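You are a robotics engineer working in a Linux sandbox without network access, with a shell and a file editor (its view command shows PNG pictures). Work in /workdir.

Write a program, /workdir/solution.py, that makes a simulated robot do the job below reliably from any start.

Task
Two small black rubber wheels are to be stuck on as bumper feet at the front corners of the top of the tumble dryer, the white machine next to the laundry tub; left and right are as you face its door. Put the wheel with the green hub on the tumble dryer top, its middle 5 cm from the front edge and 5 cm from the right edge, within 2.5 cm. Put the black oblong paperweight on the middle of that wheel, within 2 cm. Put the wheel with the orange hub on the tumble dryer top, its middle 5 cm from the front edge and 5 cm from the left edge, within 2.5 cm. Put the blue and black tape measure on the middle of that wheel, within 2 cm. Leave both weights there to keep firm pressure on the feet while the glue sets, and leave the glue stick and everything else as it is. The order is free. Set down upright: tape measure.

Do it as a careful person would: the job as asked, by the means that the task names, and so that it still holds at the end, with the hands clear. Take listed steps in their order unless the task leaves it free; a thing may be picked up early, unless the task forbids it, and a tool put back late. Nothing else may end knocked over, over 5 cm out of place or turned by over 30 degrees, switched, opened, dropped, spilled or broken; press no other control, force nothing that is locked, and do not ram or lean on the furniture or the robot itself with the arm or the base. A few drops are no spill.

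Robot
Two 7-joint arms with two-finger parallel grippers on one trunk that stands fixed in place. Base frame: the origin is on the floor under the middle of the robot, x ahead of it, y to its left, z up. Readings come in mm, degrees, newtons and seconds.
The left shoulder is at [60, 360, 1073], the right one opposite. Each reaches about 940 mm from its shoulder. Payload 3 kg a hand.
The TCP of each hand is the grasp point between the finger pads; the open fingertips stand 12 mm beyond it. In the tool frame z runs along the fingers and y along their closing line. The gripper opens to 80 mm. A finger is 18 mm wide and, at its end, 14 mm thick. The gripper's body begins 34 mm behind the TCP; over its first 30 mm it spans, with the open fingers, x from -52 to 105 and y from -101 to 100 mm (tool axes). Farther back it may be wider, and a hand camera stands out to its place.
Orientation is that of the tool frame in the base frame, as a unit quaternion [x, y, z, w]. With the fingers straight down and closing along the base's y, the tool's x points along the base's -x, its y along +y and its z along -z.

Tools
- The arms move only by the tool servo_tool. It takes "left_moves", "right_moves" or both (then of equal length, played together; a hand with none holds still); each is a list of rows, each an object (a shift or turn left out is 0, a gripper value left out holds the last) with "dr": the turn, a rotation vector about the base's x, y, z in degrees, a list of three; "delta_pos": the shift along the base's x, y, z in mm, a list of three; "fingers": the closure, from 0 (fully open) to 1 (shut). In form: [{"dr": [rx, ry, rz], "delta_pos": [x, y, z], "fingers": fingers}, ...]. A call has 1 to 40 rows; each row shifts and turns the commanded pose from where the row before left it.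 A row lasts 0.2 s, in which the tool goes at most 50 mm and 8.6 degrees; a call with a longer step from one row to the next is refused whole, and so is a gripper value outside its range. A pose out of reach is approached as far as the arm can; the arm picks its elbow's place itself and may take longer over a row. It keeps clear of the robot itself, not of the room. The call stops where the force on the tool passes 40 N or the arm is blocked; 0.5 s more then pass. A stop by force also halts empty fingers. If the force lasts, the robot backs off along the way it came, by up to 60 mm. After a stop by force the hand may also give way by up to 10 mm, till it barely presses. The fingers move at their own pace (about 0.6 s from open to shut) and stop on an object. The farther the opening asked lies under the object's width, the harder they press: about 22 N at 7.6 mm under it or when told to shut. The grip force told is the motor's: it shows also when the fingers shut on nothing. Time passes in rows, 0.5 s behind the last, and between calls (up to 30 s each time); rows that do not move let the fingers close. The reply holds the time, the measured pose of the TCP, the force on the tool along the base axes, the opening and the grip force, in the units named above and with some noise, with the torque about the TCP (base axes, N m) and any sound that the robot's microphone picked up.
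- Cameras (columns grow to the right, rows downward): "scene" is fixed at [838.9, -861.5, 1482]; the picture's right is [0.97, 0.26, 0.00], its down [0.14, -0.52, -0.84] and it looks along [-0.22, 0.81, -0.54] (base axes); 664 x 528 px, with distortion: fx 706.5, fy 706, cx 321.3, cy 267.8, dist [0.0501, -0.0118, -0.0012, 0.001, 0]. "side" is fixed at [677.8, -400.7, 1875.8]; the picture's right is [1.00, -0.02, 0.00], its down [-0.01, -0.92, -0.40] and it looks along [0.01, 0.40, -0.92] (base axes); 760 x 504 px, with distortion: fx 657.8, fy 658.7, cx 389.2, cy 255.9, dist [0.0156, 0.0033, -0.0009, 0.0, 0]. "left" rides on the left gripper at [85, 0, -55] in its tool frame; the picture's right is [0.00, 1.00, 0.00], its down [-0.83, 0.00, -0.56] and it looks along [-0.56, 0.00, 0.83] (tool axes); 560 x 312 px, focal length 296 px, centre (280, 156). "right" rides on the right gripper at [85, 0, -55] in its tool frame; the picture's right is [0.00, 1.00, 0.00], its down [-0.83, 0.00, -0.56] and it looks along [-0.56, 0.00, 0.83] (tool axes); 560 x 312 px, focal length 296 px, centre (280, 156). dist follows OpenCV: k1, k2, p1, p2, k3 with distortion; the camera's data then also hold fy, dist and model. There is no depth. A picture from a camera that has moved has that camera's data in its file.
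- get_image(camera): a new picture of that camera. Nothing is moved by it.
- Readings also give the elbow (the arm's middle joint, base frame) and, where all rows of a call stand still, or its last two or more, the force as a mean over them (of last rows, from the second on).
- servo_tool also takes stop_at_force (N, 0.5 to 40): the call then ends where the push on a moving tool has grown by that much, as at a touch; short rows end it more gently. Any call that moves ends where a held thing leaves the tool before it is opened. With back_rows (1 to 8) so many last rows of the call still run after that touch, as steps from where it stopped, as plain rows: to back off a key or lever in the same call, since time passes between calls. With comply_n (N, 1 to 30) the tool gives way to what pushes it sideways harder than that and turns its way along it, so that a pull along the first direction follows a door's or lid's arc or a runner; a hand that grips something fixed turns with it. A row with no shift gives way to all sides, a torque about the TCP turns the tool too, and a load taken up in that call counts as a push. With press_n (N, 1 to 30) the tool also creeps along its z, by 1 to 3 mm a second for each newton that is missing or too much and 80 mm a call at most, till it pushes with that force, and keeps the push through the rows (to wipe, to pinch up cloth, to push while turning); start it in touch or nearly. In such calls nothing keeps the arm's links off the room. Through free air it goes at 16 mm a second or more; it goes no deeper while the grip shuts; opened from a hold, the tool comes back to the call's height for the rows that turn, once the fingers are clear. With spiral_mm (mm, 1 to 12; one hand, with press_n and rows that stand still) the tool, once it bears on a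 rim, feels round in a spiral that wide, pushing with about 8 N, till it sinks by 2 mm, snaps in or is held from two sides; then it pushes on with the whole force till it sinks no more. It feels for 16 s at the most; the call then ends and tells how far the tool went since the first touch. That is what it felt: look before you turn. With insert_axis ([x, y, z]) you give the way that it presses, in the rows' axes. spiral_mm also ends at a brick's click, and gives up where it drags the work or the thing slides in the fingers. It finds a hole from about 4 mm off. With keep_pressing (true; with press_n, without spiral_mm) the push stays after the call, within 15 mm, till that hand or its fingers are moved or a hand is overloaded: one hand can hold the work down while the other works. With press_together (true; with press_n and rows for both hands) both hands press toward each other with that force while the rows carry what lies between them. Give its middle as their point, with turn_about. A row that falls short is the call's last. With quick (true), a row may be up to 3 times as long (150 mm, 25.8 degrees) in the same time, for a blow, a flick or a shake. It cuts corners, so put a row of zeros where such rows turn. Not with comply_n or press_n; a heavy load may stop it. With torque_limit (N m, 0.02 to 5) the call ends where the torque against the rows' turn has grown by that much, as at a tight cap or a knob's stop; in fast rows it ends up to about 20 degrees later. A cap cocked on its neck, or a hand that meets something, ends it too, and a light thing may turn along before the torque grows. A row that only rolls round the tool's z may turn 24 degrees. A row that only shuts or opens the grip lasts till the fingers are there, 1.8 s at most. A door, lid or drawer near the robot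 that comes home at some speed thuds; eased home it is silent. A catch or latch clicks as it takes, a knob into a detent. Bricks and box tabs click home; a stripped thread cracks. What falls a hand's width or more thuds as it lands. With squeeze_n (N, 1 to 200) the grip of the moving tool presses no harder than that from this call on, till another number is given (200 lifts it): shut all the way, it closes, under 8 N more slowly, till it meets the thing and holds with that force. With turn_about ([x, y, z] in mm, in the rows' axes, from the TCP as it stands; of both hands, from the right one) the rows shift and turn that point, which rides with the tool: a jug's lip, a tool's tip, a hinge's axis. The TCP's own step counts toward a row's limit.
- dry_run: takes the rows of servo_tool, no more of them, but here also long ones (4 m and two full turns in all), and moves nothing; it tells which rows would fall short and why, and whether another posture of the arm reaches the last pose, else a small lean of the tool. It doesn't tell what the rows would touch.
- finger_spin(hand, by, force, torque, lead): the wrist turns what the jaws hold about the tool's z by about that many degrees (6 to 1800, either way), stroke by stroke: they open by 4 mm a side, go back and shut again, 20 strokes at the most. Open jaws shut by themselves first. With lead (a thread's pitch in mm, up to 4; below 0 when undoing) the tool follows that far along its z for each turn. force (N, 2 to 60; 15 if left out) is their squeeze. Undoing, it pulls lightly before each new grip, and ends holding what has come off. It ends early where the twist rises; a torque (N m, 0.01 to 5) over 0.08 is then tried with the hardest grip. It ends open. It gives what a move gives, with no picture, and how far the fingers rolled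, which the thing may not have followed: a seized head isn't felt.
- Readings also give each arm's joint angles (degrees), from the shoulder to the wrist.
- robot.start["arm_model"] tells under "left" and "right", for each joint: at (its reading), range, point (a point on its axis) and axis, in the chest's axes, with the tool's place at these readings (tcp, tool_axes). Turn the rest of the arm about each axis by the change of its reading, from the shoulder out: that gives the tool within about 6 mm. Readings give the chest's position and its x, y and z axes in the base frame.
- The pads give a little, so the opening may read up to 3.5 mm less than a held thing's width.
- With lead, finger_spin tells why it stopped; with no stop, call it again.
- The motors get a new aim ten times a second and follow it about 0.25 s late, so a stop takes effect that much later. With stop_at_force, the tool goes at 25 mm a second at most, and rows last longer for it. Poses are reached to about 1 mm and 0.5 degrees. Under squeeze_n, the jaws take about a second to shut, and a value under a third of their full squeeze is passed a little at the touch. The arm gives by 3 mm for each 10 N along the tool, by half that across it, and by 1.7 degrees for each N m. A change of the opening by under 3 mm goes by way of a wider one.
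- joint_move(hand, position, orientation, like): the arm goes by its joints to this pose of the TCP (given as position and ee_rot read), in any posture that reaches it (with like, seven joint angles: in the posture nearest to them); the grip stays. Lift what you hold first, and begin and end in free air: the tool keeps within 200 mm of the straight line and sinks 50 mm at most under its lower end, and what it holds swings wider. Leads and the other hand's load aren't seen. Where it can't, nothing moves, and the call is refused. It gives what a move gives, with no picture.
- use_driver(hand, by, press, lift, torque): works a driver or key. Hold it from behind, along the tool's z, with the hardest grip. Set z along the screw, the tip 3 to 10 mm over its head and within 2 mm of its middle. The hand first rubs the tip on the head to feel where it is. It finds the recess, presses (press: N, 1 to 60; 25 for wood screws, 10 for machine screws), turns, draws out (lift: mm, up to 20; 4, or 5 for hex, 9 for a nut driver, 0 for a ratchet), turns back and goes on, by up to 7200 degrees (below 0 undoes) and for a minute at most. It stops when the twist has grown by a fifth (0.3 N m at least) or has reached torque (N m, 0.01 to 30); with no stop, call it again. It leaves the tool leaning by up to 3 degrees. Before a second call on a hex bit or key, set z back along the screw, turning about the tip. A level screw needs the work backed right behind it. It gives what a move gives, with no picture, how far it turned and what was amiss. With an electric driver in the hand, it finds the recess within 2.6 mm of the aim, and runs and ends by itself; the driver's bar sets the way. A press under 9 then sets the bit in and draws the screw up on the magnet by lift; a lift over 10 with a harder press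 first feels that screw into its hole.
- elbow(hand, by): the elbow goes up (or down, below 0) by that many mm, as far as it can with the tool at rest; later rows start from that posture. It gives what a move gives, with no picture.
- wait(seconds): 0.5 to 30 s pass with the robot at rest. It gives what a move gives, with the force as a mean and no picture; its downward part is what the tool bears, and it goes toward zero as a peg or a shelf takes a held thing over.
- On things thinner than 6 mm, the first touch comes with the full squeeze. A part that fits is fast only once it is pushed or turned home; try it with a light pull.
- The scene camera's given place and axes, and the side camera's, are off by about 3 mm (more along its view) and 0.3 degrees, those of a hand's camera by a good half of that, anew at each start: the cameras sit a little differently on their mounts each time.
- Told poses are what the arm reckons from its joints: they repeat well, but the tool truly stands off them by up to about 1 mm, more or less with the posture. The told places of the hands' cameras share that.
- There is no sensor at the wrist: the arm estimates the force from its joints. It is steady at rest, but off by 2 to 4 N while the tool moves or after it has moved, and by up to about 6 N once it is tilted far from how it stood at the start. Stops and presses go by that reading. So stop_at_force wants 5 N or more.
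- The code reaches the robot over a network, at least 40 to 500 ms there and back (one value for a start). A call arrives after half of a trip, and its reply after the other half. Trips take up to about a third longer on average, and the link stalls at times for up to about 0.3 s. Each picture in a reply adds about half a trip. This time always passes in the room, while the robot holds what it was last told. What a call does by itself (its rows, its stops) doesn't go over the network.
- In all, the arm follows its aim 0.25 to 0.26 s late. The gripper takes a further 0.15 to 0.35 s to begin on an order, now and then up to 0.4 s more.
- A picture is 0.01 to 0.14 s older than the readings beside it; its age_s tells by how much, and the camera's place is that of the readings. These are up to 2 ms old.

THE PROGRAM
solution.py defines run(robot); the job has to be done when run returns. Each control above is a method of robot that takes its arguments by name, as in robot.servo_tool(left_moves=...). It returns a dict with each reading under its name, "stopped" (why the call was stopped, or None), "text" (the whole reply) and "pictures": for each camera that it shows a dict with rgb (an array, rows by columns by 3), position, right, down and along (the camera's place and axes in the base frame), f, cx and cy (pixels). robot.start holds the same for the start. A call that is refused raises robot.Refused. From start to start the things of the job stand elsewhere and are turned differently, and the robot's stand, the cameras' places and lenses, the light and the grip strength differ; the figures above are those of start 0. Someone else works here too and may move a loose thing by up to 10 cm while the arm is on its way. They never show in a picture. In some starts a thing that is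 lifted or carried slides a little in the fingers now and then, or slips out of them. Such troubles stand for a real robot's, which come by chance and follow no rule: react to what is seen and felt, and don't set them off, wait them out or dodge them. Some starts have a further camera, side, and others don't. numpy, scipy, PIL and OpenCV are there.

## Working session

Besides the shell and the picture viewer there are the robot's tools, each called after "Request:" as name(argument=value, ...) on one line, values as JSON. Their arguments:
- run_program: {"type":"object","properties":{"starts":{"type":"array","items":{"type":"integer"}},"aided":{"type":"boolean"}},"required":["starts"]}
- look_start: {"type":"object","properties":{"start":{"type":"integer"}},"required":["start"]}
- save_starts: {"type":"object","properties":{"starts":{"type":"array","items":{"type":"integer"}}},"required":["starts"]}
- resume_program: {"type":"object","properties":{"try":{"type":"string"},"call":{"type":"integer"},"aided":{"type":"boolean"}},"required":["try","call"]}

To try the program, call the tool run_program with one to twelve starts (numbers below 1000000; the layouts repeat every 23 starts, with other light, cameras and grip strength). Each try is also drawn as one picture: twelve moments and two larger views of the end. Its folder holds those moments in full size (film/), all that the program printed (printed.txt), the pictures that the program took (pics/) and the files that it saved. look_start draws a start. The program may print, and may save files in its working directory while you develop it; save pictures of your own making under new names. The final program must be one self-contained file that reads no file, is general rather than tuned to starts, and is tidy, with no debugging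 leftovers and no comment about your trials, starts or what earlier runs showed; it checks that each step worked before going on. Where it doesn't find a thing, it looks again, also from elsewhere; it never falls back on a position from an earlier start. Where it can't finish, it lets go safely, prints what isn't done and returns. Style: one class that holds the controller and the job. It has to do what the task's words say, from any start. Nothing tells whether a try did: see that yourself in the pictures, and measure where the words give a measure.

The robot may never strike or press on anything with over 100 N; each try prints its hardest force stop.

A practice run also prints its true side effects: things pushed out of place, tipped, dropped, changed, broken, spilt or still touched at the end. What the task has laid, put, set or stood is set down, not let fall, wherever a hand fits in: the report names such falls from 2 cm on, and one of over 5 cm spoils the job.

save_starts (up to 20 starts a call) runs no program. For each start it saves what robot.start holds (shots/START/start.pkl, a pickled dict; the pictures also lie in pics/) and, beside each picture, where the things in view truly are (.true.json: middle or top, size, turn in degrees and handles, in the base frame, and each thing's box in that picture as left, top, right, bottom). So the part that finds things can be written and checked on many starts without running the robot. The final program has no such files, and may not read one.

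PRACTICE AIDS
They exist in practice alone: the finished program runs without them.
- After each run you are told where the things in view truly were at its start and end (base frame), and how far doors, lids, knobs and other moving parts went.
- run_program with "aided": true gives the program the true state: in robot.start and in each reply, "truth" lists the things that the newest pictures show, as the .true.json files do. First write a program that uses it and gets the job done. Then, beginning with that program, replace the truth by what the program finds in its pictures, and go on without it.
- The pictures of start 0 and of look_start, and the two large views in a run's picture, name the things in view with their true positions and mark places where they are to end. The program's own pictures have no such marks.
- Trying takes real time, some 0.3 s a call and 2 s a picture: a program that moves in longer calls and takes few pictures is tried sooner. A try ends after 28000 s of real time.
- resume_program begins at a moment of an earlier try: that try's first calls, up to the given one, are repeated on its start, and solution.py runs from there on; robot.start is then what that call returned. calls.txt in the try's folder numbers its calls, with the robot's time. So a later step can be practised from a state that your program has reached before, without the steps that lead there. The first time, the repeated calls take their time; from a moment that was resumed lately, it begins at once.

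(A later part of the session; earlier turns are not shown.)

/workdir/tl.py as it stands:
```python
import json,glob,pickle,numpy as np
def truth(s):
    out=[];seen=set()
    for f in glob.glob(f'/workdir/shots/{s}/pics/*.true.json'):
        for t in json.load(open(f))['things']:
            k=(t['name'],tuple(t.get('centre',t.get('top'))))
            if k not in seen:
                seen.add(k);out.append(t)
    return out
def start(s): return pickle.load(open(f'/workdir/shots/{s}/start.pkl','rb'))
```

View /workdir/v/scene0.png

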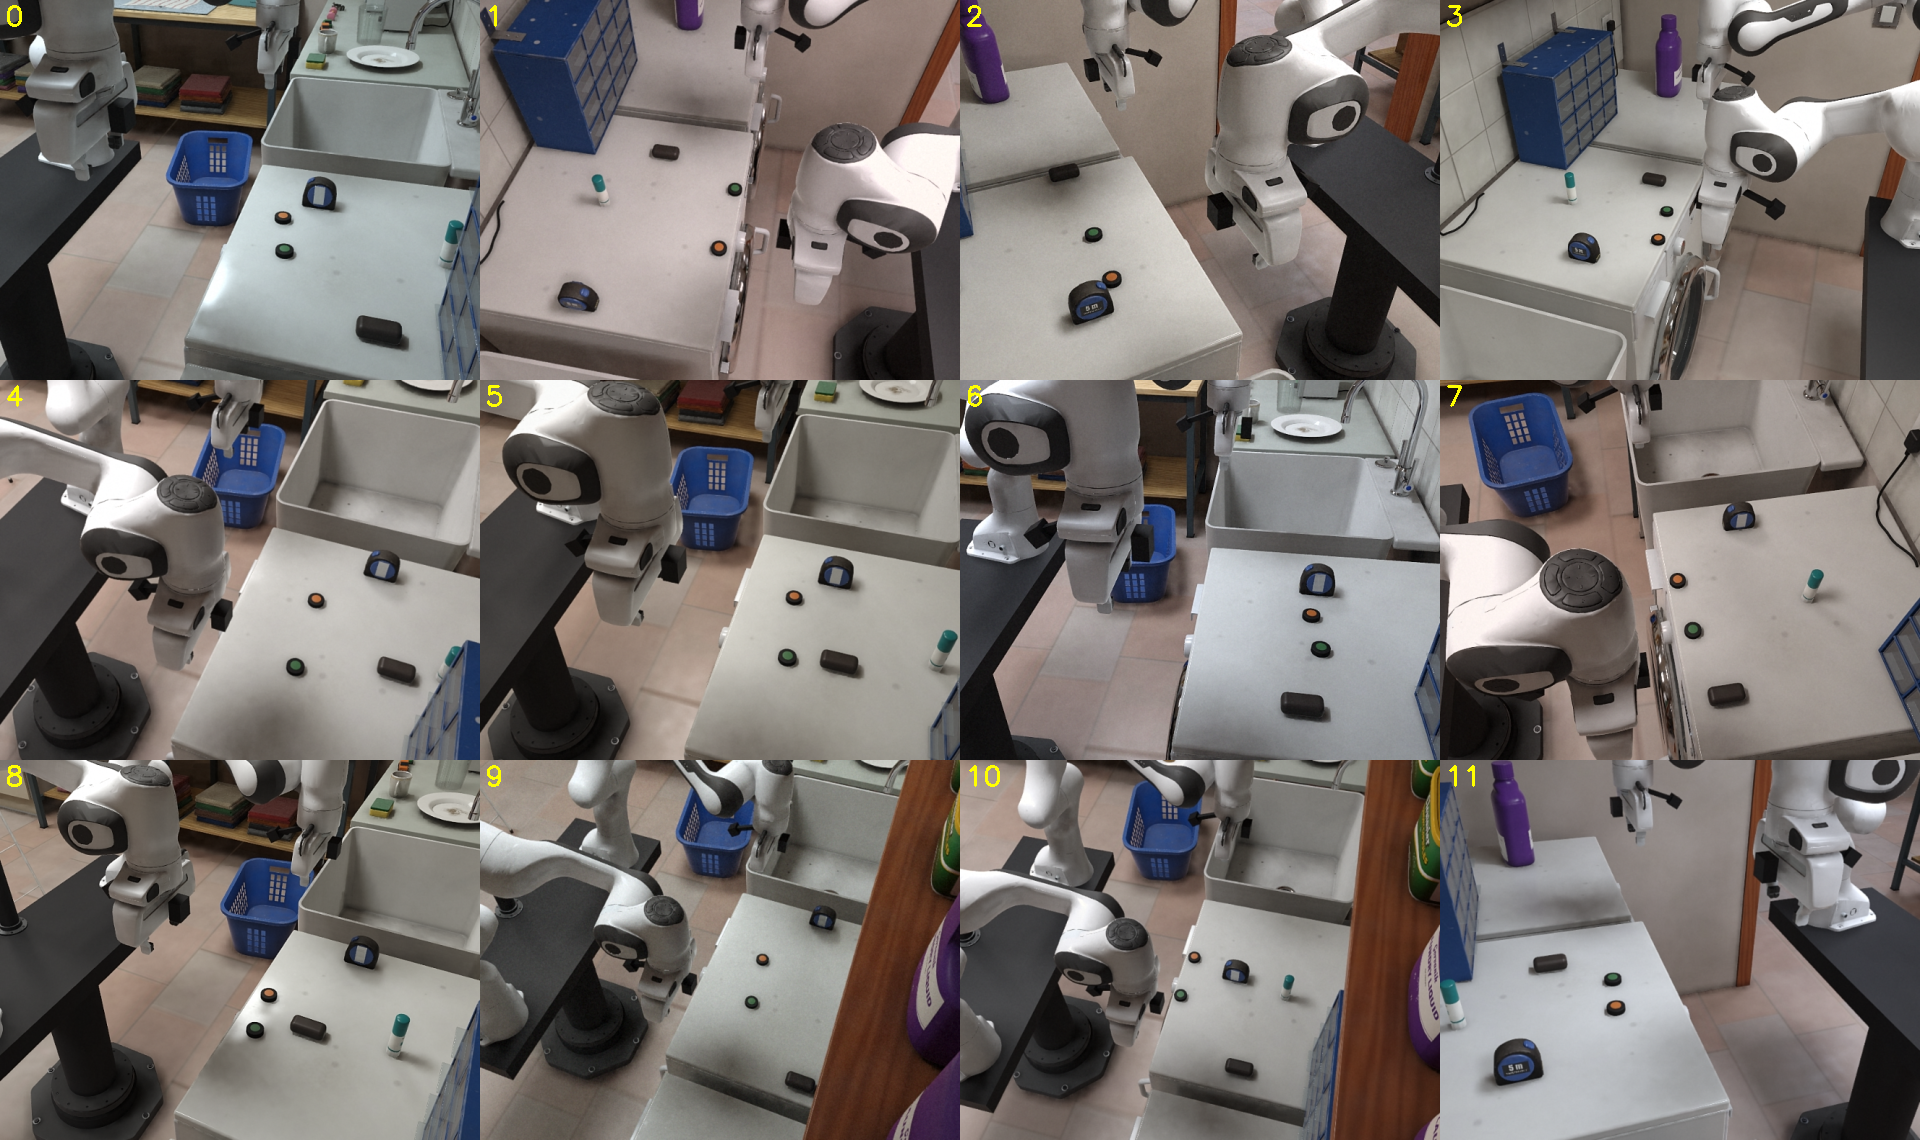

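View /workdir/v/scene1.png

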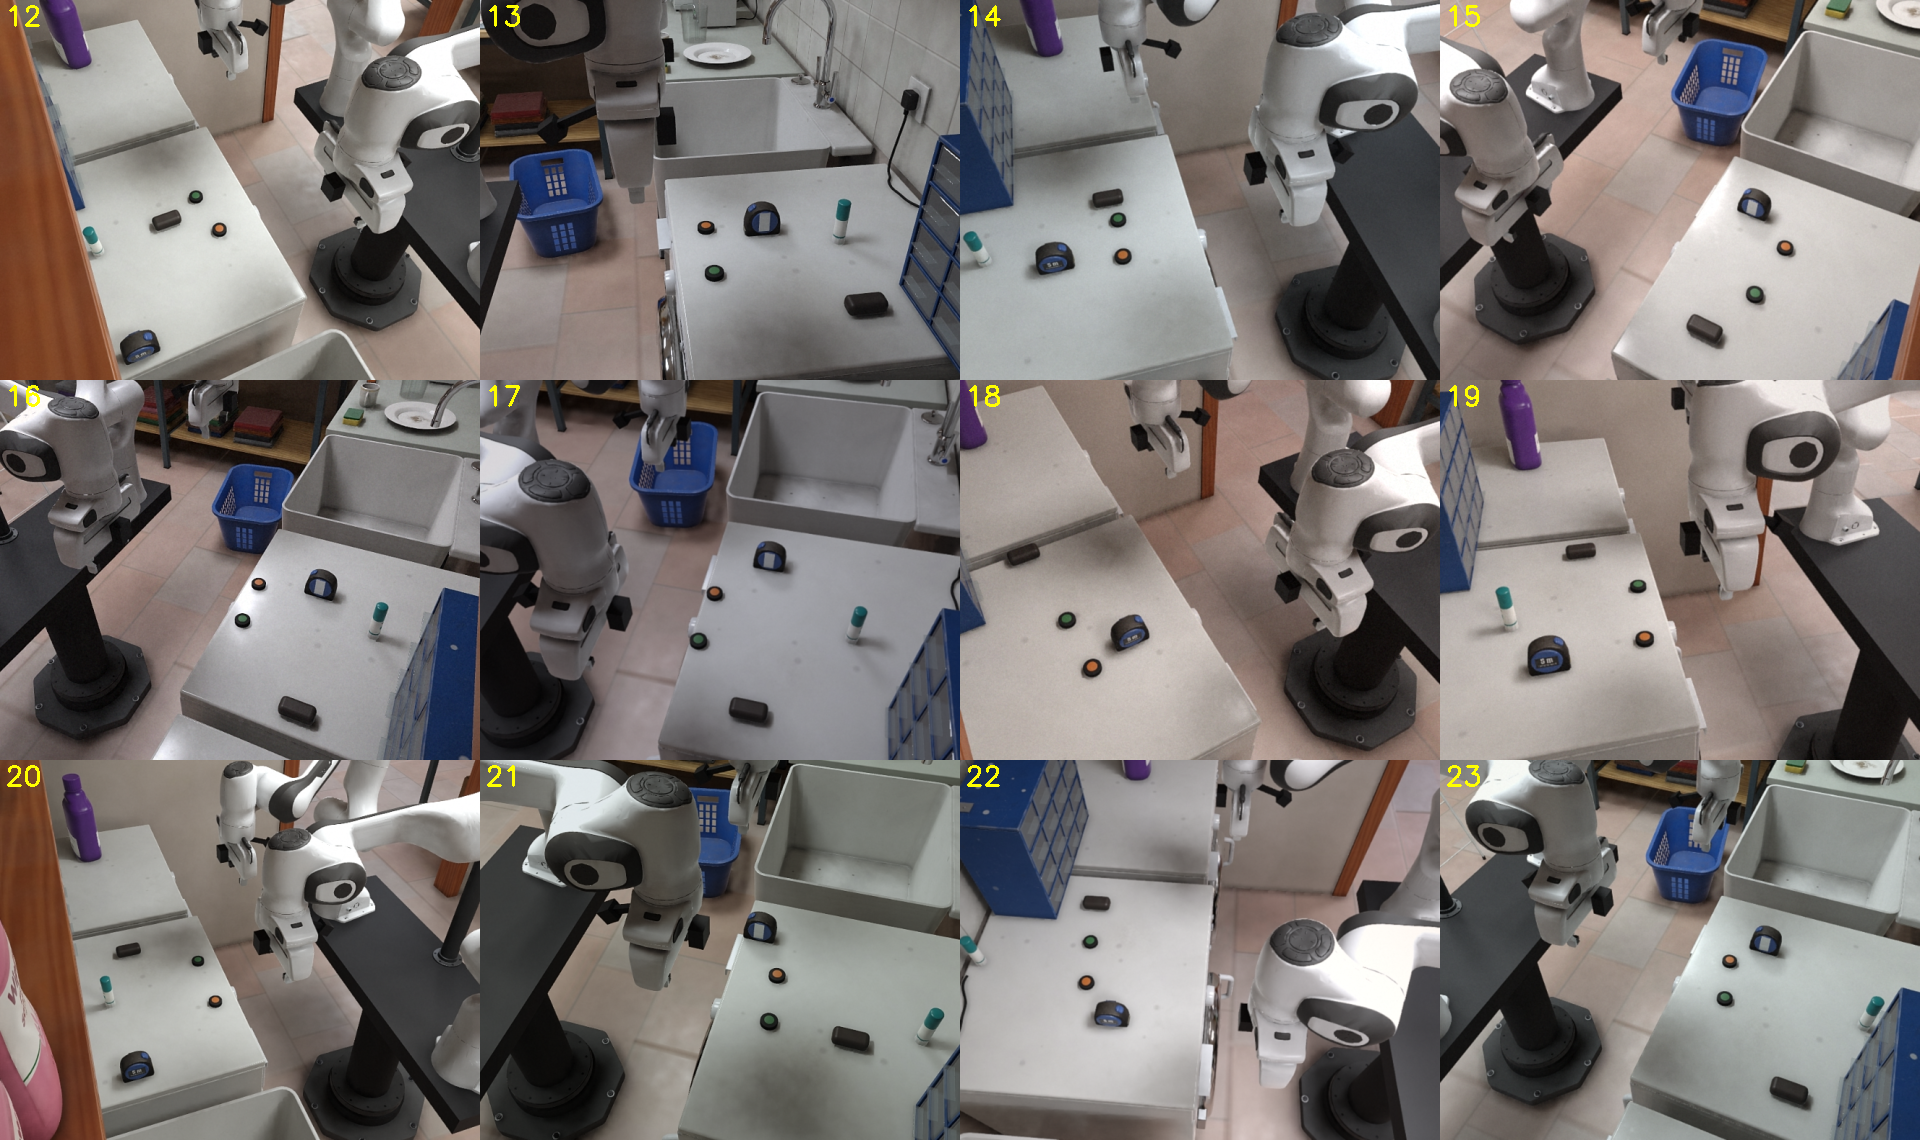

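View /workdir/v/side0.png

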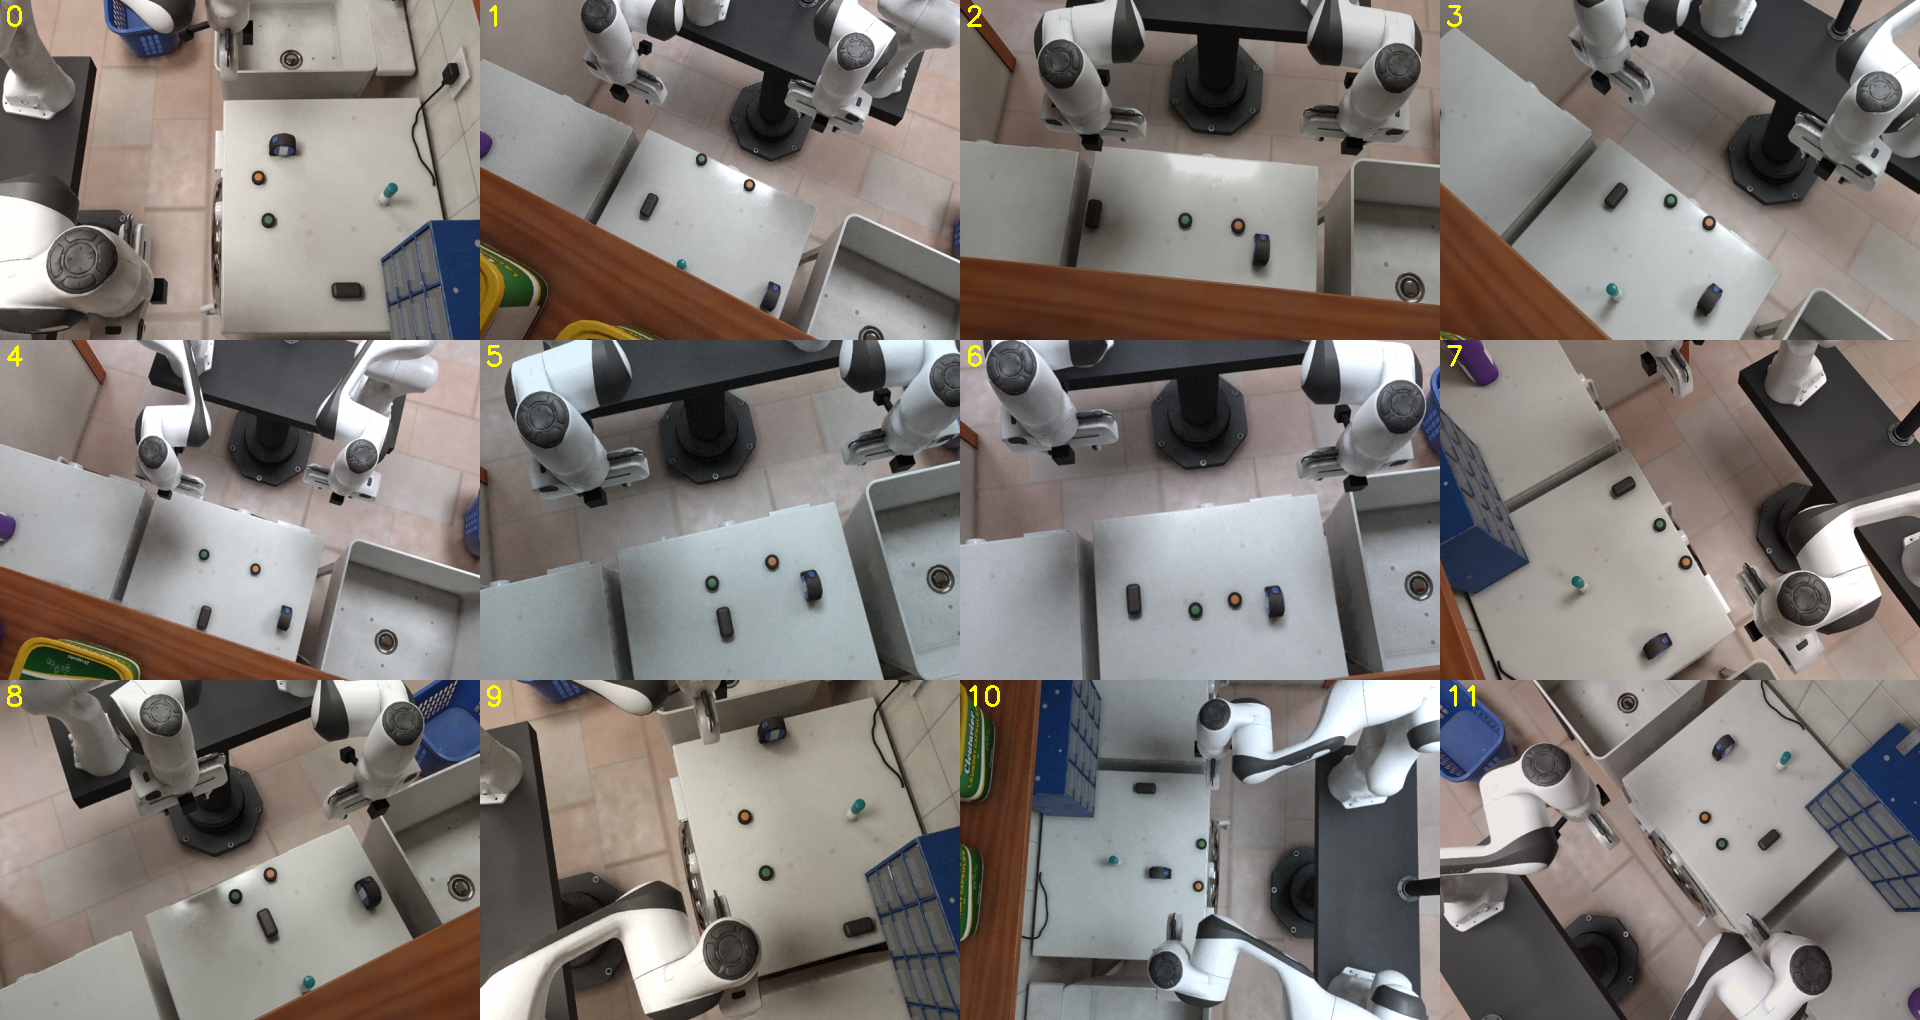

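View /workdir/v/side1.png

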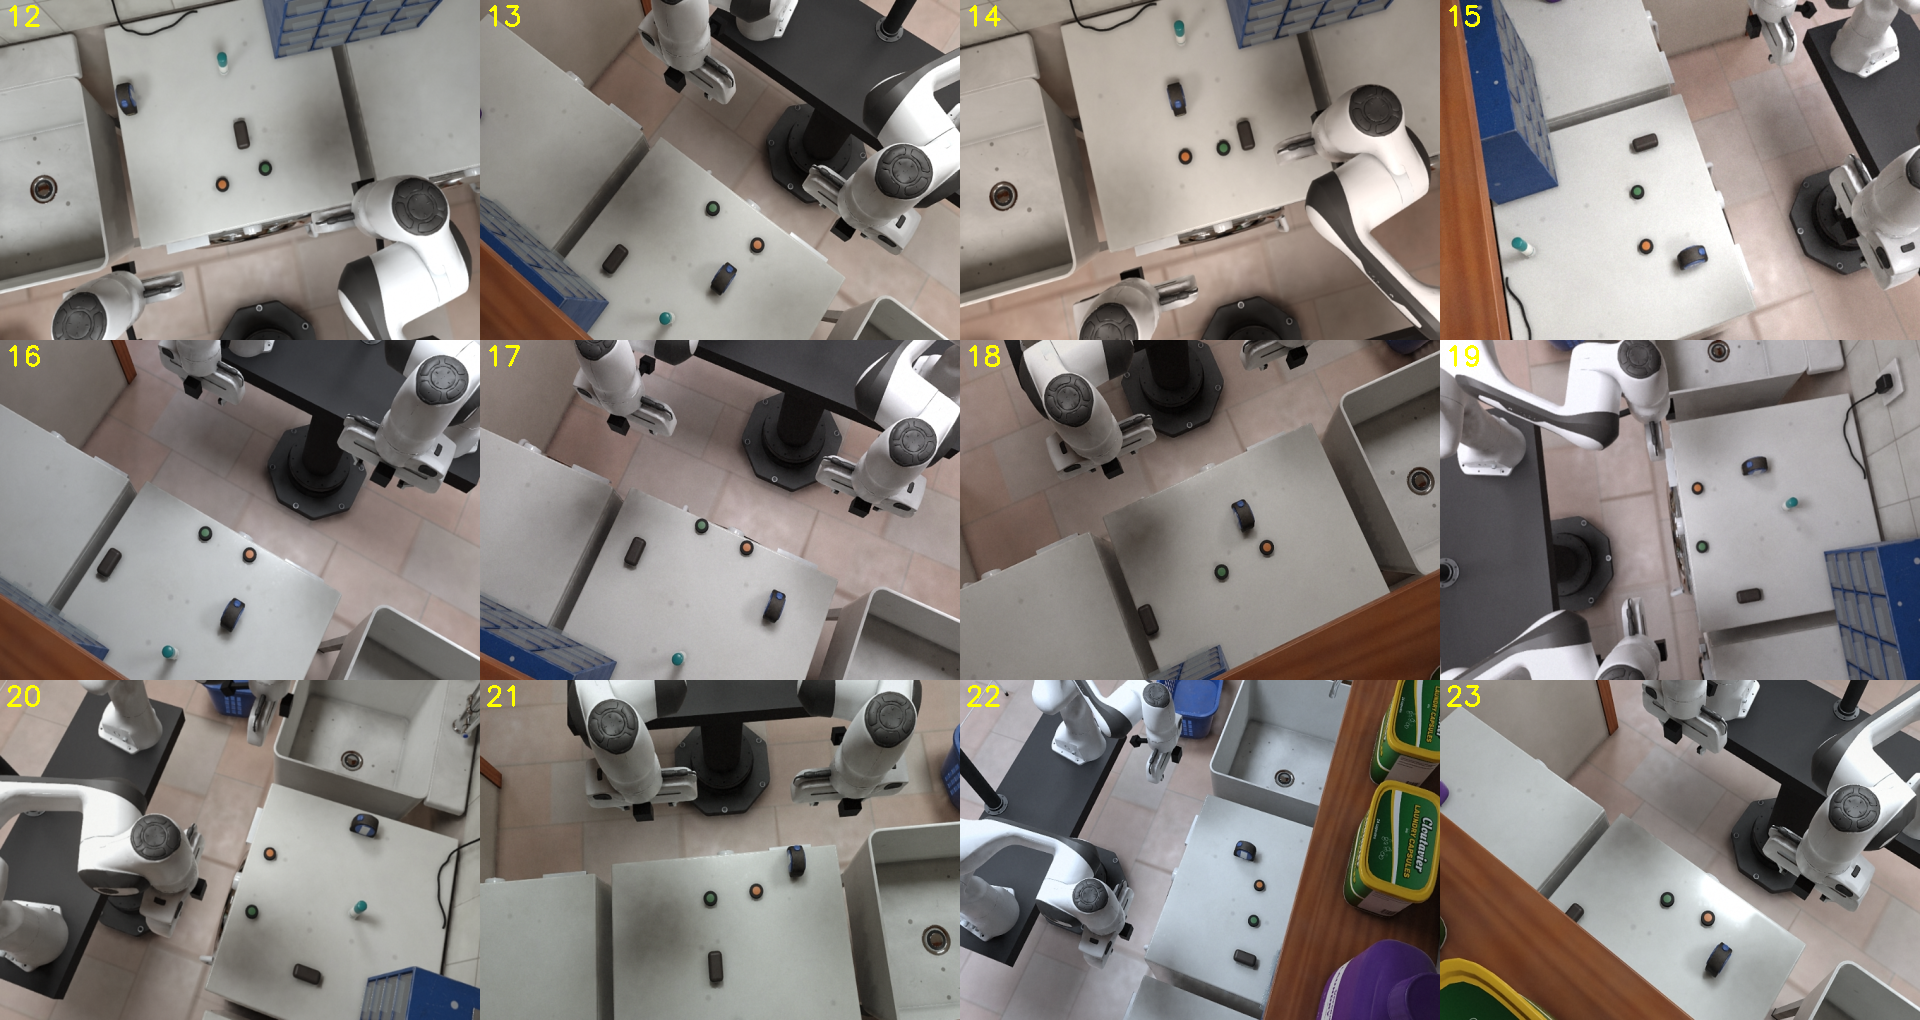

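```bash
cd /workdir; python3 -c "
from tl import *
def need(p,sy,az=None):
    S=np.array([60,sy,1073.]);p=np.array(p)
    if az is None: az=np.arctan2(p[1]-sy,p[0]-60)
    best=None
    for th in range(0,75):
        t=np.radians(th);z=np.array([np.sin(t)*np.cos(az),np.sin(t)*np.sin(az),-np.cos(t)])
        d=p-207*z-S;a=d@z;b=np.sqrt(d@d-a*a);m=np.hypot(a,b-88)
        if m<712: return th
    return 99
for s in range(23):
    T=truth(s);top=[t for t in T if 'top' in t][0]['top']
    w=sorted([t['centre'] for t in T if t['name']=='toy wheel'],key=lambda c:c[1])
    pw=[t['centre'] for t in T if t['name']=='paperweight'][0];tm=[t['centre'] for t in T if t['name']=='tape measure'][0]
    up=lambda c,z:[c[0],c[1],z]
    print(s,top[:2],'green',need(up(w[0],864),-360),'orange L/R',need(up(w[1],864),360),need(up(w[1],864),-360),'pw',need(up(pw,868),-360,0),'tape',need(up(tm,892),360,0), '| rel pw',pw[0]-top[0],pw[1]-top[1],'tape',tm[0]-top[0],tm[1]-top[1])
import cv2
ims=[]
for s,cam,b in ((2,'scene',(300,20,600,400)),(11,'scene',(260,0,420,150)),(0,'scene',(290,0,430,140)),(17,'scene',(0,80,260,440)),(10,'side',(230,20,500,200))):
    im=start(s)['pictures'][cam]['rgb'][b[1]:b[3],b[0]:b[2],::-1]
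    ims.append(cv2.resize(im,None,fx=450/im.shape[0],fy=450/im.shape[0],interpolation=cv2.INTER_CUBIC)[:450])
cv2.imwrite('v/g.png',np.hstack(ims[:4]))
"
```

```text
0 [903.0, -40.0] green 0 orange L/R 0 0 pw 20 tape 0 | rel pw 12.0 -213.0 tape -124.0 143.0
1 [903.0, 10.0] green 0 orange L/R 0 0 pw 0 tape 16 | rel pw -73.0 -174.0 tape 2.0 254.0
2 [903.0, 10.0] green 0 orange L/R 0 20 pw 0 tape 2 | rel pw -109.0 -271.0 tape -63.0 155.0
3 [953.0, -40.0] green 0 orange L/R 0 0 pw 0 tape 2 | rel pw -169.0 -161.0 tape -115.0 191.0
4 [853.0, 10.0] green 0 orange L/R 0 5 pw 99 tape 0 | rel pw 64.0 -21.0 tape -8.0 229.0
5 [903.0, -40.0] green 0 orange L/R 0 0 pw 9 tape 0 | rel pw -59.0 -54.0 tape -95.0 175.0
6 [903.0, -40.0] green 14 orange L/R 21 23 pw 0 tape 15 | rel pw -84.0 -202.0 tape -38.0 141.0
7 [953.0, -90.0] green 0 orange L/R 0 0 pw 0 tape 10 | rel pw -215.0 -188.0 tape -91.0 227.0
8 [903.0, -90.0] green 0 orange L/R 0 0 pw 0 tape 0 | rel pw -138.0 -22.0 tape -100.0 242.0
9 [853.0, -40.0] green 0 orange L/R 0 0 pw 14 tape 0 | rel pw 50.0 -254.0 tape -22.0 259.0
10 [853.0, -40.0] green 0 orange L/R 0 0 pw 0 tape 0 | rel pw -66.0 -240.0 tape -130.0 31.0
11 [903.0, 10.0] green 0 orange L/R 0 0 pw 8 tape 30 | rel pw -50.0 -143.0 tape 23.0 158.0
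12 [853.0, -40.0] green 0 orange L/R 0 0 pw 0 tape 28 | rel pw -67.0 -13.0 tape 81.0 263.0
13 [853.0, -40.0] green 0 orange L/R 0 0 pw 8 tape 0 | rel pw 23.0 -190.0 tape -101.0 55.0
14 [853.0, 10.0] green 0 orange L/R 0 1 pw 0 tape 24 | rel pw -105.0 -102.0 tape 22.0 46.0
15 [953.0, -40.0] green 14 orange L/R 27 53 pw 0 tape 0 | rel pw -145.0 -178.0 tape -173.0 146.0
16 [953.0, -40.0] green 0 orange L/R 0 0 pw 12 tape 17 | rel pw -57.0 -254.0 tape -104.0 83.0
17 [953.0, -40.0] green 0 orange L/R 0 0 pw 0 tape 0 | rel pw -140.0 -210.0 tape -160.0 167.0
18 [903.0, -90.0] green 8 orange L/R 29 19 pw 9 tape 6 | rel pw -14.0 -279.0 tape -141.0 32.0
19 [903.0, 10.0] green 0 orange L/R 0 0 pw 0 tape 7 | rel pw -134.0 -222.0 tape -53.0 124.0
20 [853.0, -40.0] green 0 orange L/R 0 0 pw 0 tape 6 | rel pw -46.0 -184.0 tape 10.0 239.0
21 [903.0, -40.0] green 0 orange L/R 0 0 pw 24 tape 0 | rel pw -19.0 -44.0 tape -248.0 181.0
22 [903.0, -40.0] green 28 orange L/R 46 43 pw 21 tape 2 | rel pw 13.0 -196.0 tape -87.0 124.0
```

View /workdir/v/g.png

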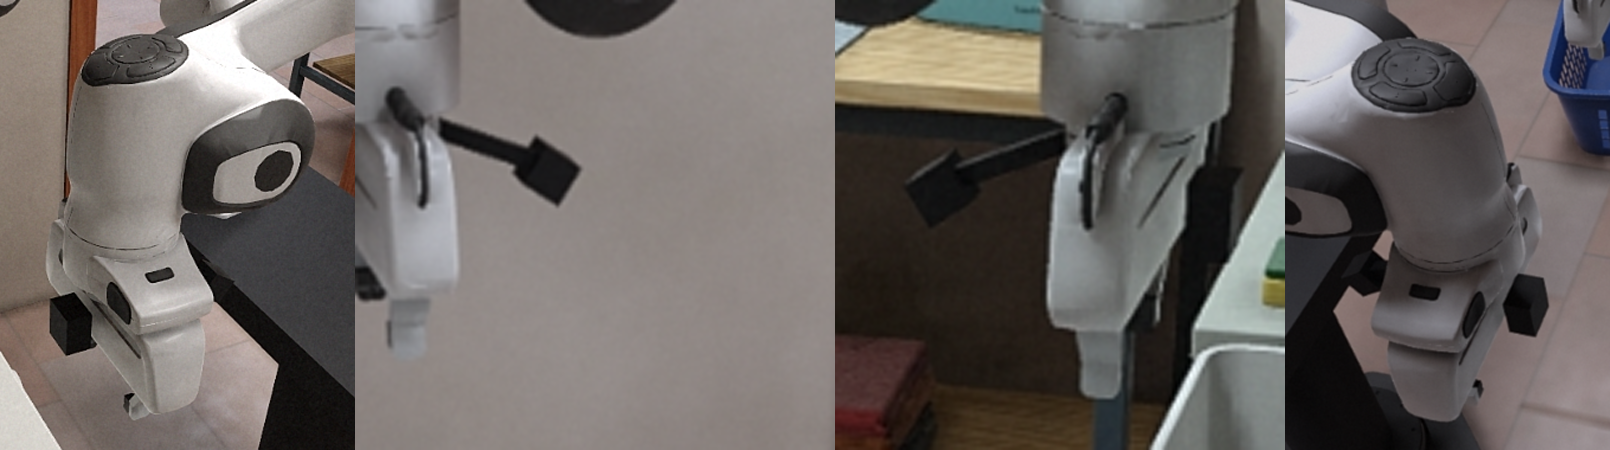

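```bash
cd /workdir; cat > base.py <<'E'
import numpy as np, pickle, time
from scipy.spatial.transform import Rotation as Rot
def ori(yaw,tilt):
    return Rot.from_euler('z',yaw,degrees=True)*Rot.from_euler('y',-tilt,degrees=True)*Rot.from_quat([1,0,0,0])
class B:
    def __init__(s,robot):
        s.r=robot; s.last=robot.start; s.log=[]
    def pose(s,a): return np.array(s.last[a+'_position'],float),Rot.from_quat(s.last[a+'_ee_rot'])
    def rows(s,p0,R0,p,R,step=45,turn=8,n=None):
        dp=np.array(p,float)-p0; dr=(R*R0.inv()).as_rotvec(degrees=True)
        n=n or max(1,int(np.ceil(max(np.linalg.norm(dp)/step,np.linalg.norm(dr)/turn))))
        return [dict(delta_pos=list(dp/n),dr=list(dr/n)) for _ in range(n)]
    def servo(s,**k):
        s.last=s.r.servo_tool(**k); return s.last
    def go(s,a,p,R,step=45,**k):
        s.servo(**{a+'_moves':s.rows(*s.pose(a),p,R,step)},**k)
        q,Q=s.pose(a)
        print('go',a,np.round(p,1),'err',np.round(q-p,1),round(np.degrees((Q*R.inv()).magnitude()),2),s.last['stopped'],'F',s.last[a+'_contact_force'],'q',s.last[a+'_joint angles'],'el',s.last[a+'_elbow'],'t',s.last['time'])
    def grip(s,a,v,**k):
        s.servo(**{a+'_moves':[dict(fingers=v)]},**k)
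        print('grip',a,v,s.last[a+'_gripper_width'],s.last[a+'_grasp_force'],s.last['stopped'],s.last[a+'_contact_force'])
    def pic(s,c,tag=''):
        r=s.r.get_image(camera=c); s.log.append((tag,c,{k:v for k,v in r.items()})); return r
    def save(s): pickle.dump(s.log,open('log.pkl','wb'))
    def roll(s):
        s.servo(left_moves=[dict(dr=[0,0,-7.5],delta_pos=list((np.array([600,230,1160])-s.pose('left')[0])/24))]*24,right_moves=[dict(dr=[0,0,7.5],delta_pos=list((np.array([600,-230,1160])-s.pose('right')[0])/24))]*24)
    def both(s,pl,Rl,pr,Rr):
        n=max(len(s.rows(*s.pose('left'),pl,Rl)),len(s.rows(*s.pose('right'),pr,Rr)))
        s.servo(left_moves=s.rows(*s.pose('left'),pl,Rl,n=n),right_moves=s.rows(*s.pose('right'),pr,Rr,n=n))
E
cat base.py > solution.py; cat >> solution.py <<'E'
def run(robot):
    b=B(robot)
    b.roll(); print(b.last['text']); print(list(b.last), list(b.last.get('pictures',{})))
    b.both([680,150,1160],ori(0,34),[680,-200,1160],ori(0,34)); print(b.last['text'])
    r=b.pic('left','s1'); print(list(r),r['text']); b.pic('right','s1'); b.pic('scene','s1')
    b.both([760,130,1120],ori(0,45),[760,-170,1120],ori(0,45)); print(b.last['text'])
    b.pic('left','s2'); b.pic('right','s2')
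    for a,p,yaw,tilt in (('left',[894,-3,866],-23,40),('left',[894,-3,866],-23,45),('left',[894,-3,866],-23,50),('right',[894,-3,866],23,40),('right',[894,-3,866],23,45),('right',[917,-11,868],0,50),('right',[895,-11,868],0,50),('right',[895,-11,868],0,40),('right',[909,-118,866],15,30),('right',[570,-290,866],0,45),('right',[570,-290,866],0,30),('left',[934,223,892],0,30)):
        p0,R0=b.pose(a)
        r=robot.dry_run(**{a+'_moves':b.rows(p0,R0,p,ori(yaw,tilt))})
        print(a,p,yaw,tilt,{k:v for k,v in r.items() if k!='pictures'})
    b.save()
E
```

```text
(no output)
```

Request:
run_program(starts=[22], aided=true)

```text
start 22: the program ran to its end; ended at 10 s after 20 calls; force stops 0; side effects: none; picture: runs/003_start22/film.png
truly, at the start (base frame, mm): toy wheel middle [909.0, -118.0, 856.0], turned 18.0 degrees; tumble dryer top top [903.0, -40.0, 850.0], turned -90.0 degrees; paperweight middle [916.0, -236.0, 864.0], turned -180.0 degrees; toy wheel middle [894.0, -3.0, 856.0], turned -74.0 degrees; tape measure middle [816.0, 84.0, 883.0], turned 180.0 degrees; tumble dryer start button middle [612.0, -295.0, 760.0], slid to -0.0 (shut 0.0, open 2.0); tumble dryer power button middle [612.0, -190.0, 760.0], slid to -0.0 (shut 0.0, open 2.0); tumble dryer water tank middle [686.0, 149.0, 768.0], slid to 0.0 (shut 0.0, open 200.0); washing machine soap drawer middle [715.0, -494.0, 770.0], slid to 0.0 (shut 0.0, open 200.0); tumble dryer program dial middle [604.0, -35.0, 776.0], turned to -0.0 degrees (shut 0.0, open 315.0)
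truly, at the end (base frame, mm): toy wheel middle [909.0, -118.0, 856.0], turned 18.0 degrees; tumble dryer top top [903.0, -40.0, 850.0], turned -90.0 degrees; paperweight middle [916.0, -236.0, 864.0], turned -180.0 degrees; toy wheel middle [894.0, -3.0, 856.0], turned -74.0 degrees; tape measure middle [816.0, 84.0, 883.0], turned 180.0 degrees; top left pocket finds cabinet drawer middle [1085.0, -234.0, 1101.0], slid to 0.0 (shut 0.0, open 125.0); second left pocket finds cabinet drawer middle [1085.0, -234.0, 1028.0], slid to 0.0 (shut 0.0, open 125.0); tumble dryer water tank middle [686.0, 149.0, 768.0], slid to 0.0 (shut 0.0, open 200.0); top second pocket finds cabinet drawer middle [1085.0, -331.0, 1101.0], slid to 0.0 (shut 0.0, open 125.0); third left pocket finds cabinet drawer middle [1085.0, -234.0, 955.0], slid to 0.0 (shut 0.0, open 125.0); second second pocket finds cabinet drawer middle [1085.0, -331.0, 1028.0], slid to 0.0 (shut 0.0, open 125.0); third second pocket finds cabinet drawer middle [1085.0, -331.0, 955.0], slid to 0.0 (shut 0.0, open 125.0); tumble dryer program dial middle [604.0, -35.0, 776.0], turned to -0.0 degrees (shut 0.0, open 315.0); bottom left pocket finds cabinet drawer middle [1085.0, -234.0, 882.0], slid to 0.0 (shut 0.0, open 125.0); top third pocket finds cabinet drawer middle [1085.0, -428.0, 1101.0], slid to 0.0 (shut 0.0, open 125.0); second third pocket finds cabinet drawer middle [1085.0, -428.0, 1028.0], slid to 0.0 (shut 0.0, open 125.0)
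truly, parts that move: tumble dryer start button slides from 0 (shut) to 2 (open) mm: -0 at the start, -0 to -0 on the way, -0 at the end; tumble dryer power button slides from 0 (shut) to 2 (open) mm: -0 at the start, -0 to -0 on the way, -0 at the end; tumble dryer water tank slides from 0 (shut) to 200 (open) mm: 0 at the start, 0 to 0 on the way, 0 at the end; washing machine soap drawer slides from 0 (shut) to 200 (open) mm: 0 at the start, 0 to 0 on the way, 0 at the end; tumble dryer program dial turns from 0 (shut) to 315 (open) degrees: -0 at the start, -0 to -0 on the way, -0 at the end; top left pocket finds cabinet drawer slides from 0 (shut) to 125 (open) mm: 0 at the start, 0 to 0 on the way, 0 at the end; second left pocket finds cabinet drawer slides from 0 (shut) to 125 (open) mm: 0 at the start, 0 to 0 on the way, 0 at the end; top second pocket finds cabinet drawer slides from 0 (shut) to 125 (open) mm: 0 at the start, 0 to 0 on the way, 0 at the end
.0, 'tilt': 0, 'foot_top_z': [850.0, 862.0]}, {'name': 'tape measure', 'centre': [816.0, 84.0, 883.0], 'size': [72.0, 32.0, 67.0], 'yaw': 180.0, 'tilt': 1, 'foot_top_z': [850.0, 917.0]}, {'name': 'top left pocket finds cabinet drawer', 'centre': [1085.0, -234.0, 1101.0], 'handles': [[1002.0, -234.0, 1116.0]], 'moves': 'slides', 'axis': [-1.0, 0.0, 0.0], 'now': 0.0, 'shut_open': [0.0, 125.0]}, {'name': 'second left pocket finds cabinet drawer', 'centre': [1085.0, -234.0, 1028.0], 'handles': [[1002.0, -234.0, 1043.0]], 'moves': 'slides', 'axis': [-1.0, 0.0, 0.0], 'now': 0.0, 'shut_open': [0.0, 125.0]}, {'name': 'tumble dryer water tank', 'centre': [686.0, 149.0, 768.0], 'handles': [[590.0, 150.0, 751.0]], 'moves': 'slides', 'axis': [-1.0, 0.0, 0.0], 'now': 0.0, 'shut_open': [0.0, 200.0]}, {'name': 'top second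 pocket finds cabinet drawer', 'centre': [1085.0, -331.0, 1101.0], 'handles': [[1002.0, -331.0, 1116.0]], 'moves': 'slides', 'axis': [-1.0, 0.0, 0.0], 'now': 0.0, 'shut_open': [0.0, 125.0]}, {'name': 'third left pocket finds cabinet drawer', 'centre': [1085.0, -234.0, 955.0], 'handles': [[1002.0, -234.0, 970.0]], 'moves': 'slides', 'axis': [-1.0, 0.0, 0.0], 'now': 0.0, 'shut_open': [0.0, 125.0]}, {'name': 'second second pocket finds cabinet drawer', 'centre': [1085.0, -331.0, 1028.0], 'handles': [[1002.0, -331.0, 1043.0]], 'moves': 'slides', 'axis': [-1.0, 0.0, 0.0], 'now': 0.0, 'shut_open': [0.0, 125.0]}, {'name': 'third second pocket finds cabinet drawer', 'centre': [1085.0, -331.0, 955.0], 'handles': [[1002.0, -331.0, 970.0]], 'moves': 'slides', 'axis': [-1.0, 0.0, 0.0], 'now': 0.0, 'shut_open': [0.0, 125.0]}, {'name': 'tumble dryer program dial', 'centre': [604.0, -35.0, 776.0], 'handles': [[602.0, -35.0, 776.0]], 'moves': 'turns', 'axis': [1.0, 0.0, 0.0], 'pivot': [614.0, -35.0, 776.0], 'now': -0.0, 'shut_open': [0.0, 315.0]}, {'name': 'bottom left pocket finds cabinet drawer', 'centre': [1085.0, -234.0, 882.0], 'handles': [[1002.0, -234.0, 897.0]], 'moves': 'slides', 'axis': [-1.0, 0.0, 0.0], 'now': 0.0, 'shut_open': [0.0, 125.0]}, {'name': 'top third pocket finds cabinet drawer', 'centre': [1085.0, -428.0, 1101.0], 'handles': [[1002.0, -428.0, 1116.0]], 'moves': 'slides', 'axis': [-1.0, 0.0, 0.0], 'now': 0.0, 'shut_open': [0.0, 125.0]}, {'name': 'second third pocket finds cabinet drawer', 'centre': [1085.0, -428.0, 1028.0], 'handles': [[1002.0, -428.0, 1043.0]], 'moves': 'slides', 'axis': [-1.0, 0.0, 0.0], 'now': 0.0, 'shut_open': [0.0, 125.0]}]}
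```

```bash
cd /workdir/runs/003_start22; ls . pics film; cut -c1-420 printed.txt | grep -v "^chest" | sed "s/'truth'.*//" | head -120; cat calls.txt | cut -c1-150
```

```text
.:
calls.txt
film
film.png
log.pkl
pics
printed.txt
solution.py

film:
00_0s.png
01_0s.png
02_5s.png
03_5s.png
04_5s.png
05_5s.png
06_7s.png
07_7s.png
08_7s.png
09_7s.png
10_10s.png
11_10s.png

pics:
000_left.json
000_left.png
000_right.json
000_right.png
000_scene.json
000_scene.png
000_side.json
000_side.png
004_left.json
004_left.png
005_right.json
005_right.png
006_scene.json
006_scene.png
008_left.json
008_left.png
009_right.json
009_right.png
time: 5.4
left_position: [599.4, 229.3, 1159.4]
left_ee_rot: [1.0, -0.001, -0.002, -0.001]
left_contact_force: [-0.9, -1.4, 0.3]
left_wrist_torque: [0.05, -0.13, -0.08]
left_gripper_width: 79.9
left_grasp_force: 0.1
left_joint angles: [19.9, -1.2, -6.3, 106.9, -0.2, 74.6, -166.3]
left_elbow: [134.1, 342.8, 1390.8]
right_position: [599.3, -229.0, 1159.6]
right_ee_rot: [1.0, 0.001, -0.001, -0.001]
right_contact_force: [-0.7, 0.0, -1.2]
right_wrist_torque: [-0.09, -0.01, -0.16]
right_gripper_width: 79.9
right_grasp_force: 0.0
right_joint angles: [13.2, -1.3, 0.5, 107.0, 0.1, 74.4, -166.5]
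right_elbow: [132.8, -342.0, 1391.2]
left joints allow a turn about the tool's z of: [40.0, -280.0]
right joints allow a turn about the tool's z of: [280.0, -40.0]
['stopped', 'text', 'time', 'left_position', 'left_ee_rot', 'left_contact_force', 'left_wrist_torque', 'left_gripper_width', 'left_grasp_force', 'left_joint angles', 'left_elbow', 'right_position', 'right_ee_rot', 'right_contact_force', 'right_wrist_torque', 'right_gripper_width', 'right_grasp_force', 'right_joint angles', 'right_elbow', "left joints allow a turn about the tool's z of", "right joints allow a turn abo
time: 7.0
left_position: [680.1, 149.4, 1160.2]
left_ee_rot: [0.956, 0.001, 0.292, 0.0]
left_contact_force: [1.2, -2.4, 1.1]
left_wrist_torque: [0.11, 0.24, 0.1]
left_gripper_width: 79.9
left_grasp_force: 0.0
left_joint angles: [22.5, 1.6, -2.5, 114.6, -20.4, 33.1, -145.8]
left_elbow: [146.0, 328.0, 1387.1]
right_position: [678.8, -199.7, 1160.0]
right_ee_rot: [0.957, -0.003, 0.291, 0.002]
right_contact_force: [-0.3, -1.2, -0.8]
right_wrist_torque: [0.03, -0.07, 0.01]
right_gripper_width: 79.9
right_grasp_force: 0.1
right_joint angles: [13.2, -1.2, 2.1, 118.4, -17.0, 31.1, -152.3]
right_elbow: [132.9, -340.0, 1391.0]
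left joints allow a turn about the tool's z of: [60.0, -260.0]
right joints allow a turn about the tool's z of: [270.0, -50.0]
['stopped', 'text', 'taken', 
time: 8.7
left_position: [760.2, 129.9, 1119.5]
left_ee_rot: [0.924, -0.001, 0.383, 0.001]
left_contact_force: [1.7, -2.7, -0.5]
left_wrist_torque: [-0.02, 0.01, 0.2]
left_gripper_width: 79.9
left_grasp_force: 0.0
left_joint angles: [23.5, 16.2, -6.5, 105.3, -35.7, 18.5, -132.1]
left_elbow: [217.0, 302.0, 1354.0]
right_position: [761.0, -170.8, 1119.8]
right_ee_rot: [0.924, 0.003, 0.383, 0.0]
right_contact_force: [0.0, -0.1, -1.2]
right_wrist_torque: [-0.14, -0.04, -0.1]
right_gripper_width: 79.9
right_grasp_force: 0.1
right_joint angles: [15.2, 14.2, -1.4, 108.3, -35.8, 16.2, -135.5]
right_elbow: [213.0, -321.1, 1358.9]
left joints allow a turn about the tool's z of: [80.0, -310.0]
right joints allow a turn about the tool's z of: [320.0, -80.0]
left [894, -3, 866] -23 40 {'stopped': None, 'text': 'every row is in reach', 'every row is in reach': '', 
left [894, -3, 866] -23 45 {'stopped': None, 'text': 'every row is in reach', 'every row is in reach': '', 
left [894, -3, 866] -23 50 {'stopped': None, 'text': 'every row is in reach', 'every row is in reach': '', 
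right [894, -3, 866] 23 40 {'stopped': None, 'text': 'every row is in reach', 'every row is in reach': '', 
right [894, -3, 866] 23 45 {'stopped': None, 'text': 'every row is in reach', 'every row is in reach': '', 
right [917, -11, 868] 0 50 {'stopped': None, 'text': 'right hand would fall short: row 8 (row 8: the arm is stretched; short by 11.0 mm and 0.0 degrees; no clear posture reaches the last pose from here)', 'right hand would fall short': 'row 8 (row 8: the arm is stretched; short by 11.0 mm and 0.0 degrees; no clear posture reaches the last pose from here)', 
right [895, -11, 868] 0 50 {'stopped': None, 'text': 'every row is in reach', 'every row is in reach': '', 
right [895, -11, 868] 0 40 {'stopped': None, 'text': 'every row is in reach', 'every row is in reach': '', 
right [909, -118, 866] 15 30 {'stopped': None, 'text': 'every row is in reach', 'every row is in reach': '', 
right [570, -290, 866] 0 45 {'stopped': None, 'text': 'every row is in reach', 'every row is in reach': '', 
right [570, -290, 866] 0 30 {'stopped': None, 'text': 'every row is in reach', 'every row is in reach': '', 
left [934, 223, 892] 0 30 {'stopped': None, 'text': 'every row is in reach', 'every row is in reach': '', 
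1 5.4 s servo_tool
2 7.0 s servo_tool
3 7.1 s get_image
4 7.2 s get_image
5 7.3 s get_image
6 8.7 s servo_tool
7 8.8 s get_image
8 9.0 s get_image
9 9.1 s dry_run
10 9.2 s dry_run
11 9.2 s dry_run
12 9.5 s dry_run
13 9.6 s dry_run
14 9.7 s dry_run
15 9.8 s dry_run
16 9.8 s dry_run
17 9.9 s dry_run
18 10.0 s dry_run
19 10.1 s dry_run
20 10.2 s dry_run
```

```bash
cd /workdir/runs/003_start22/pics; python3 -c "
import cv2,numpy as np
r=lambda n:cv2.resize(cv2.imread(n),None,fx=1.5,fy=1.5,interpolation=cv2.INTER_CUBIC)
cv2.imwrite('/workdir/v/a.png',np.vstack([np.hstack([r('004_left.png'),r('005_right.png')]),np.hstack([r('008_left.png'),r('009_right.png')])]))"
```

```text
(no output)
```

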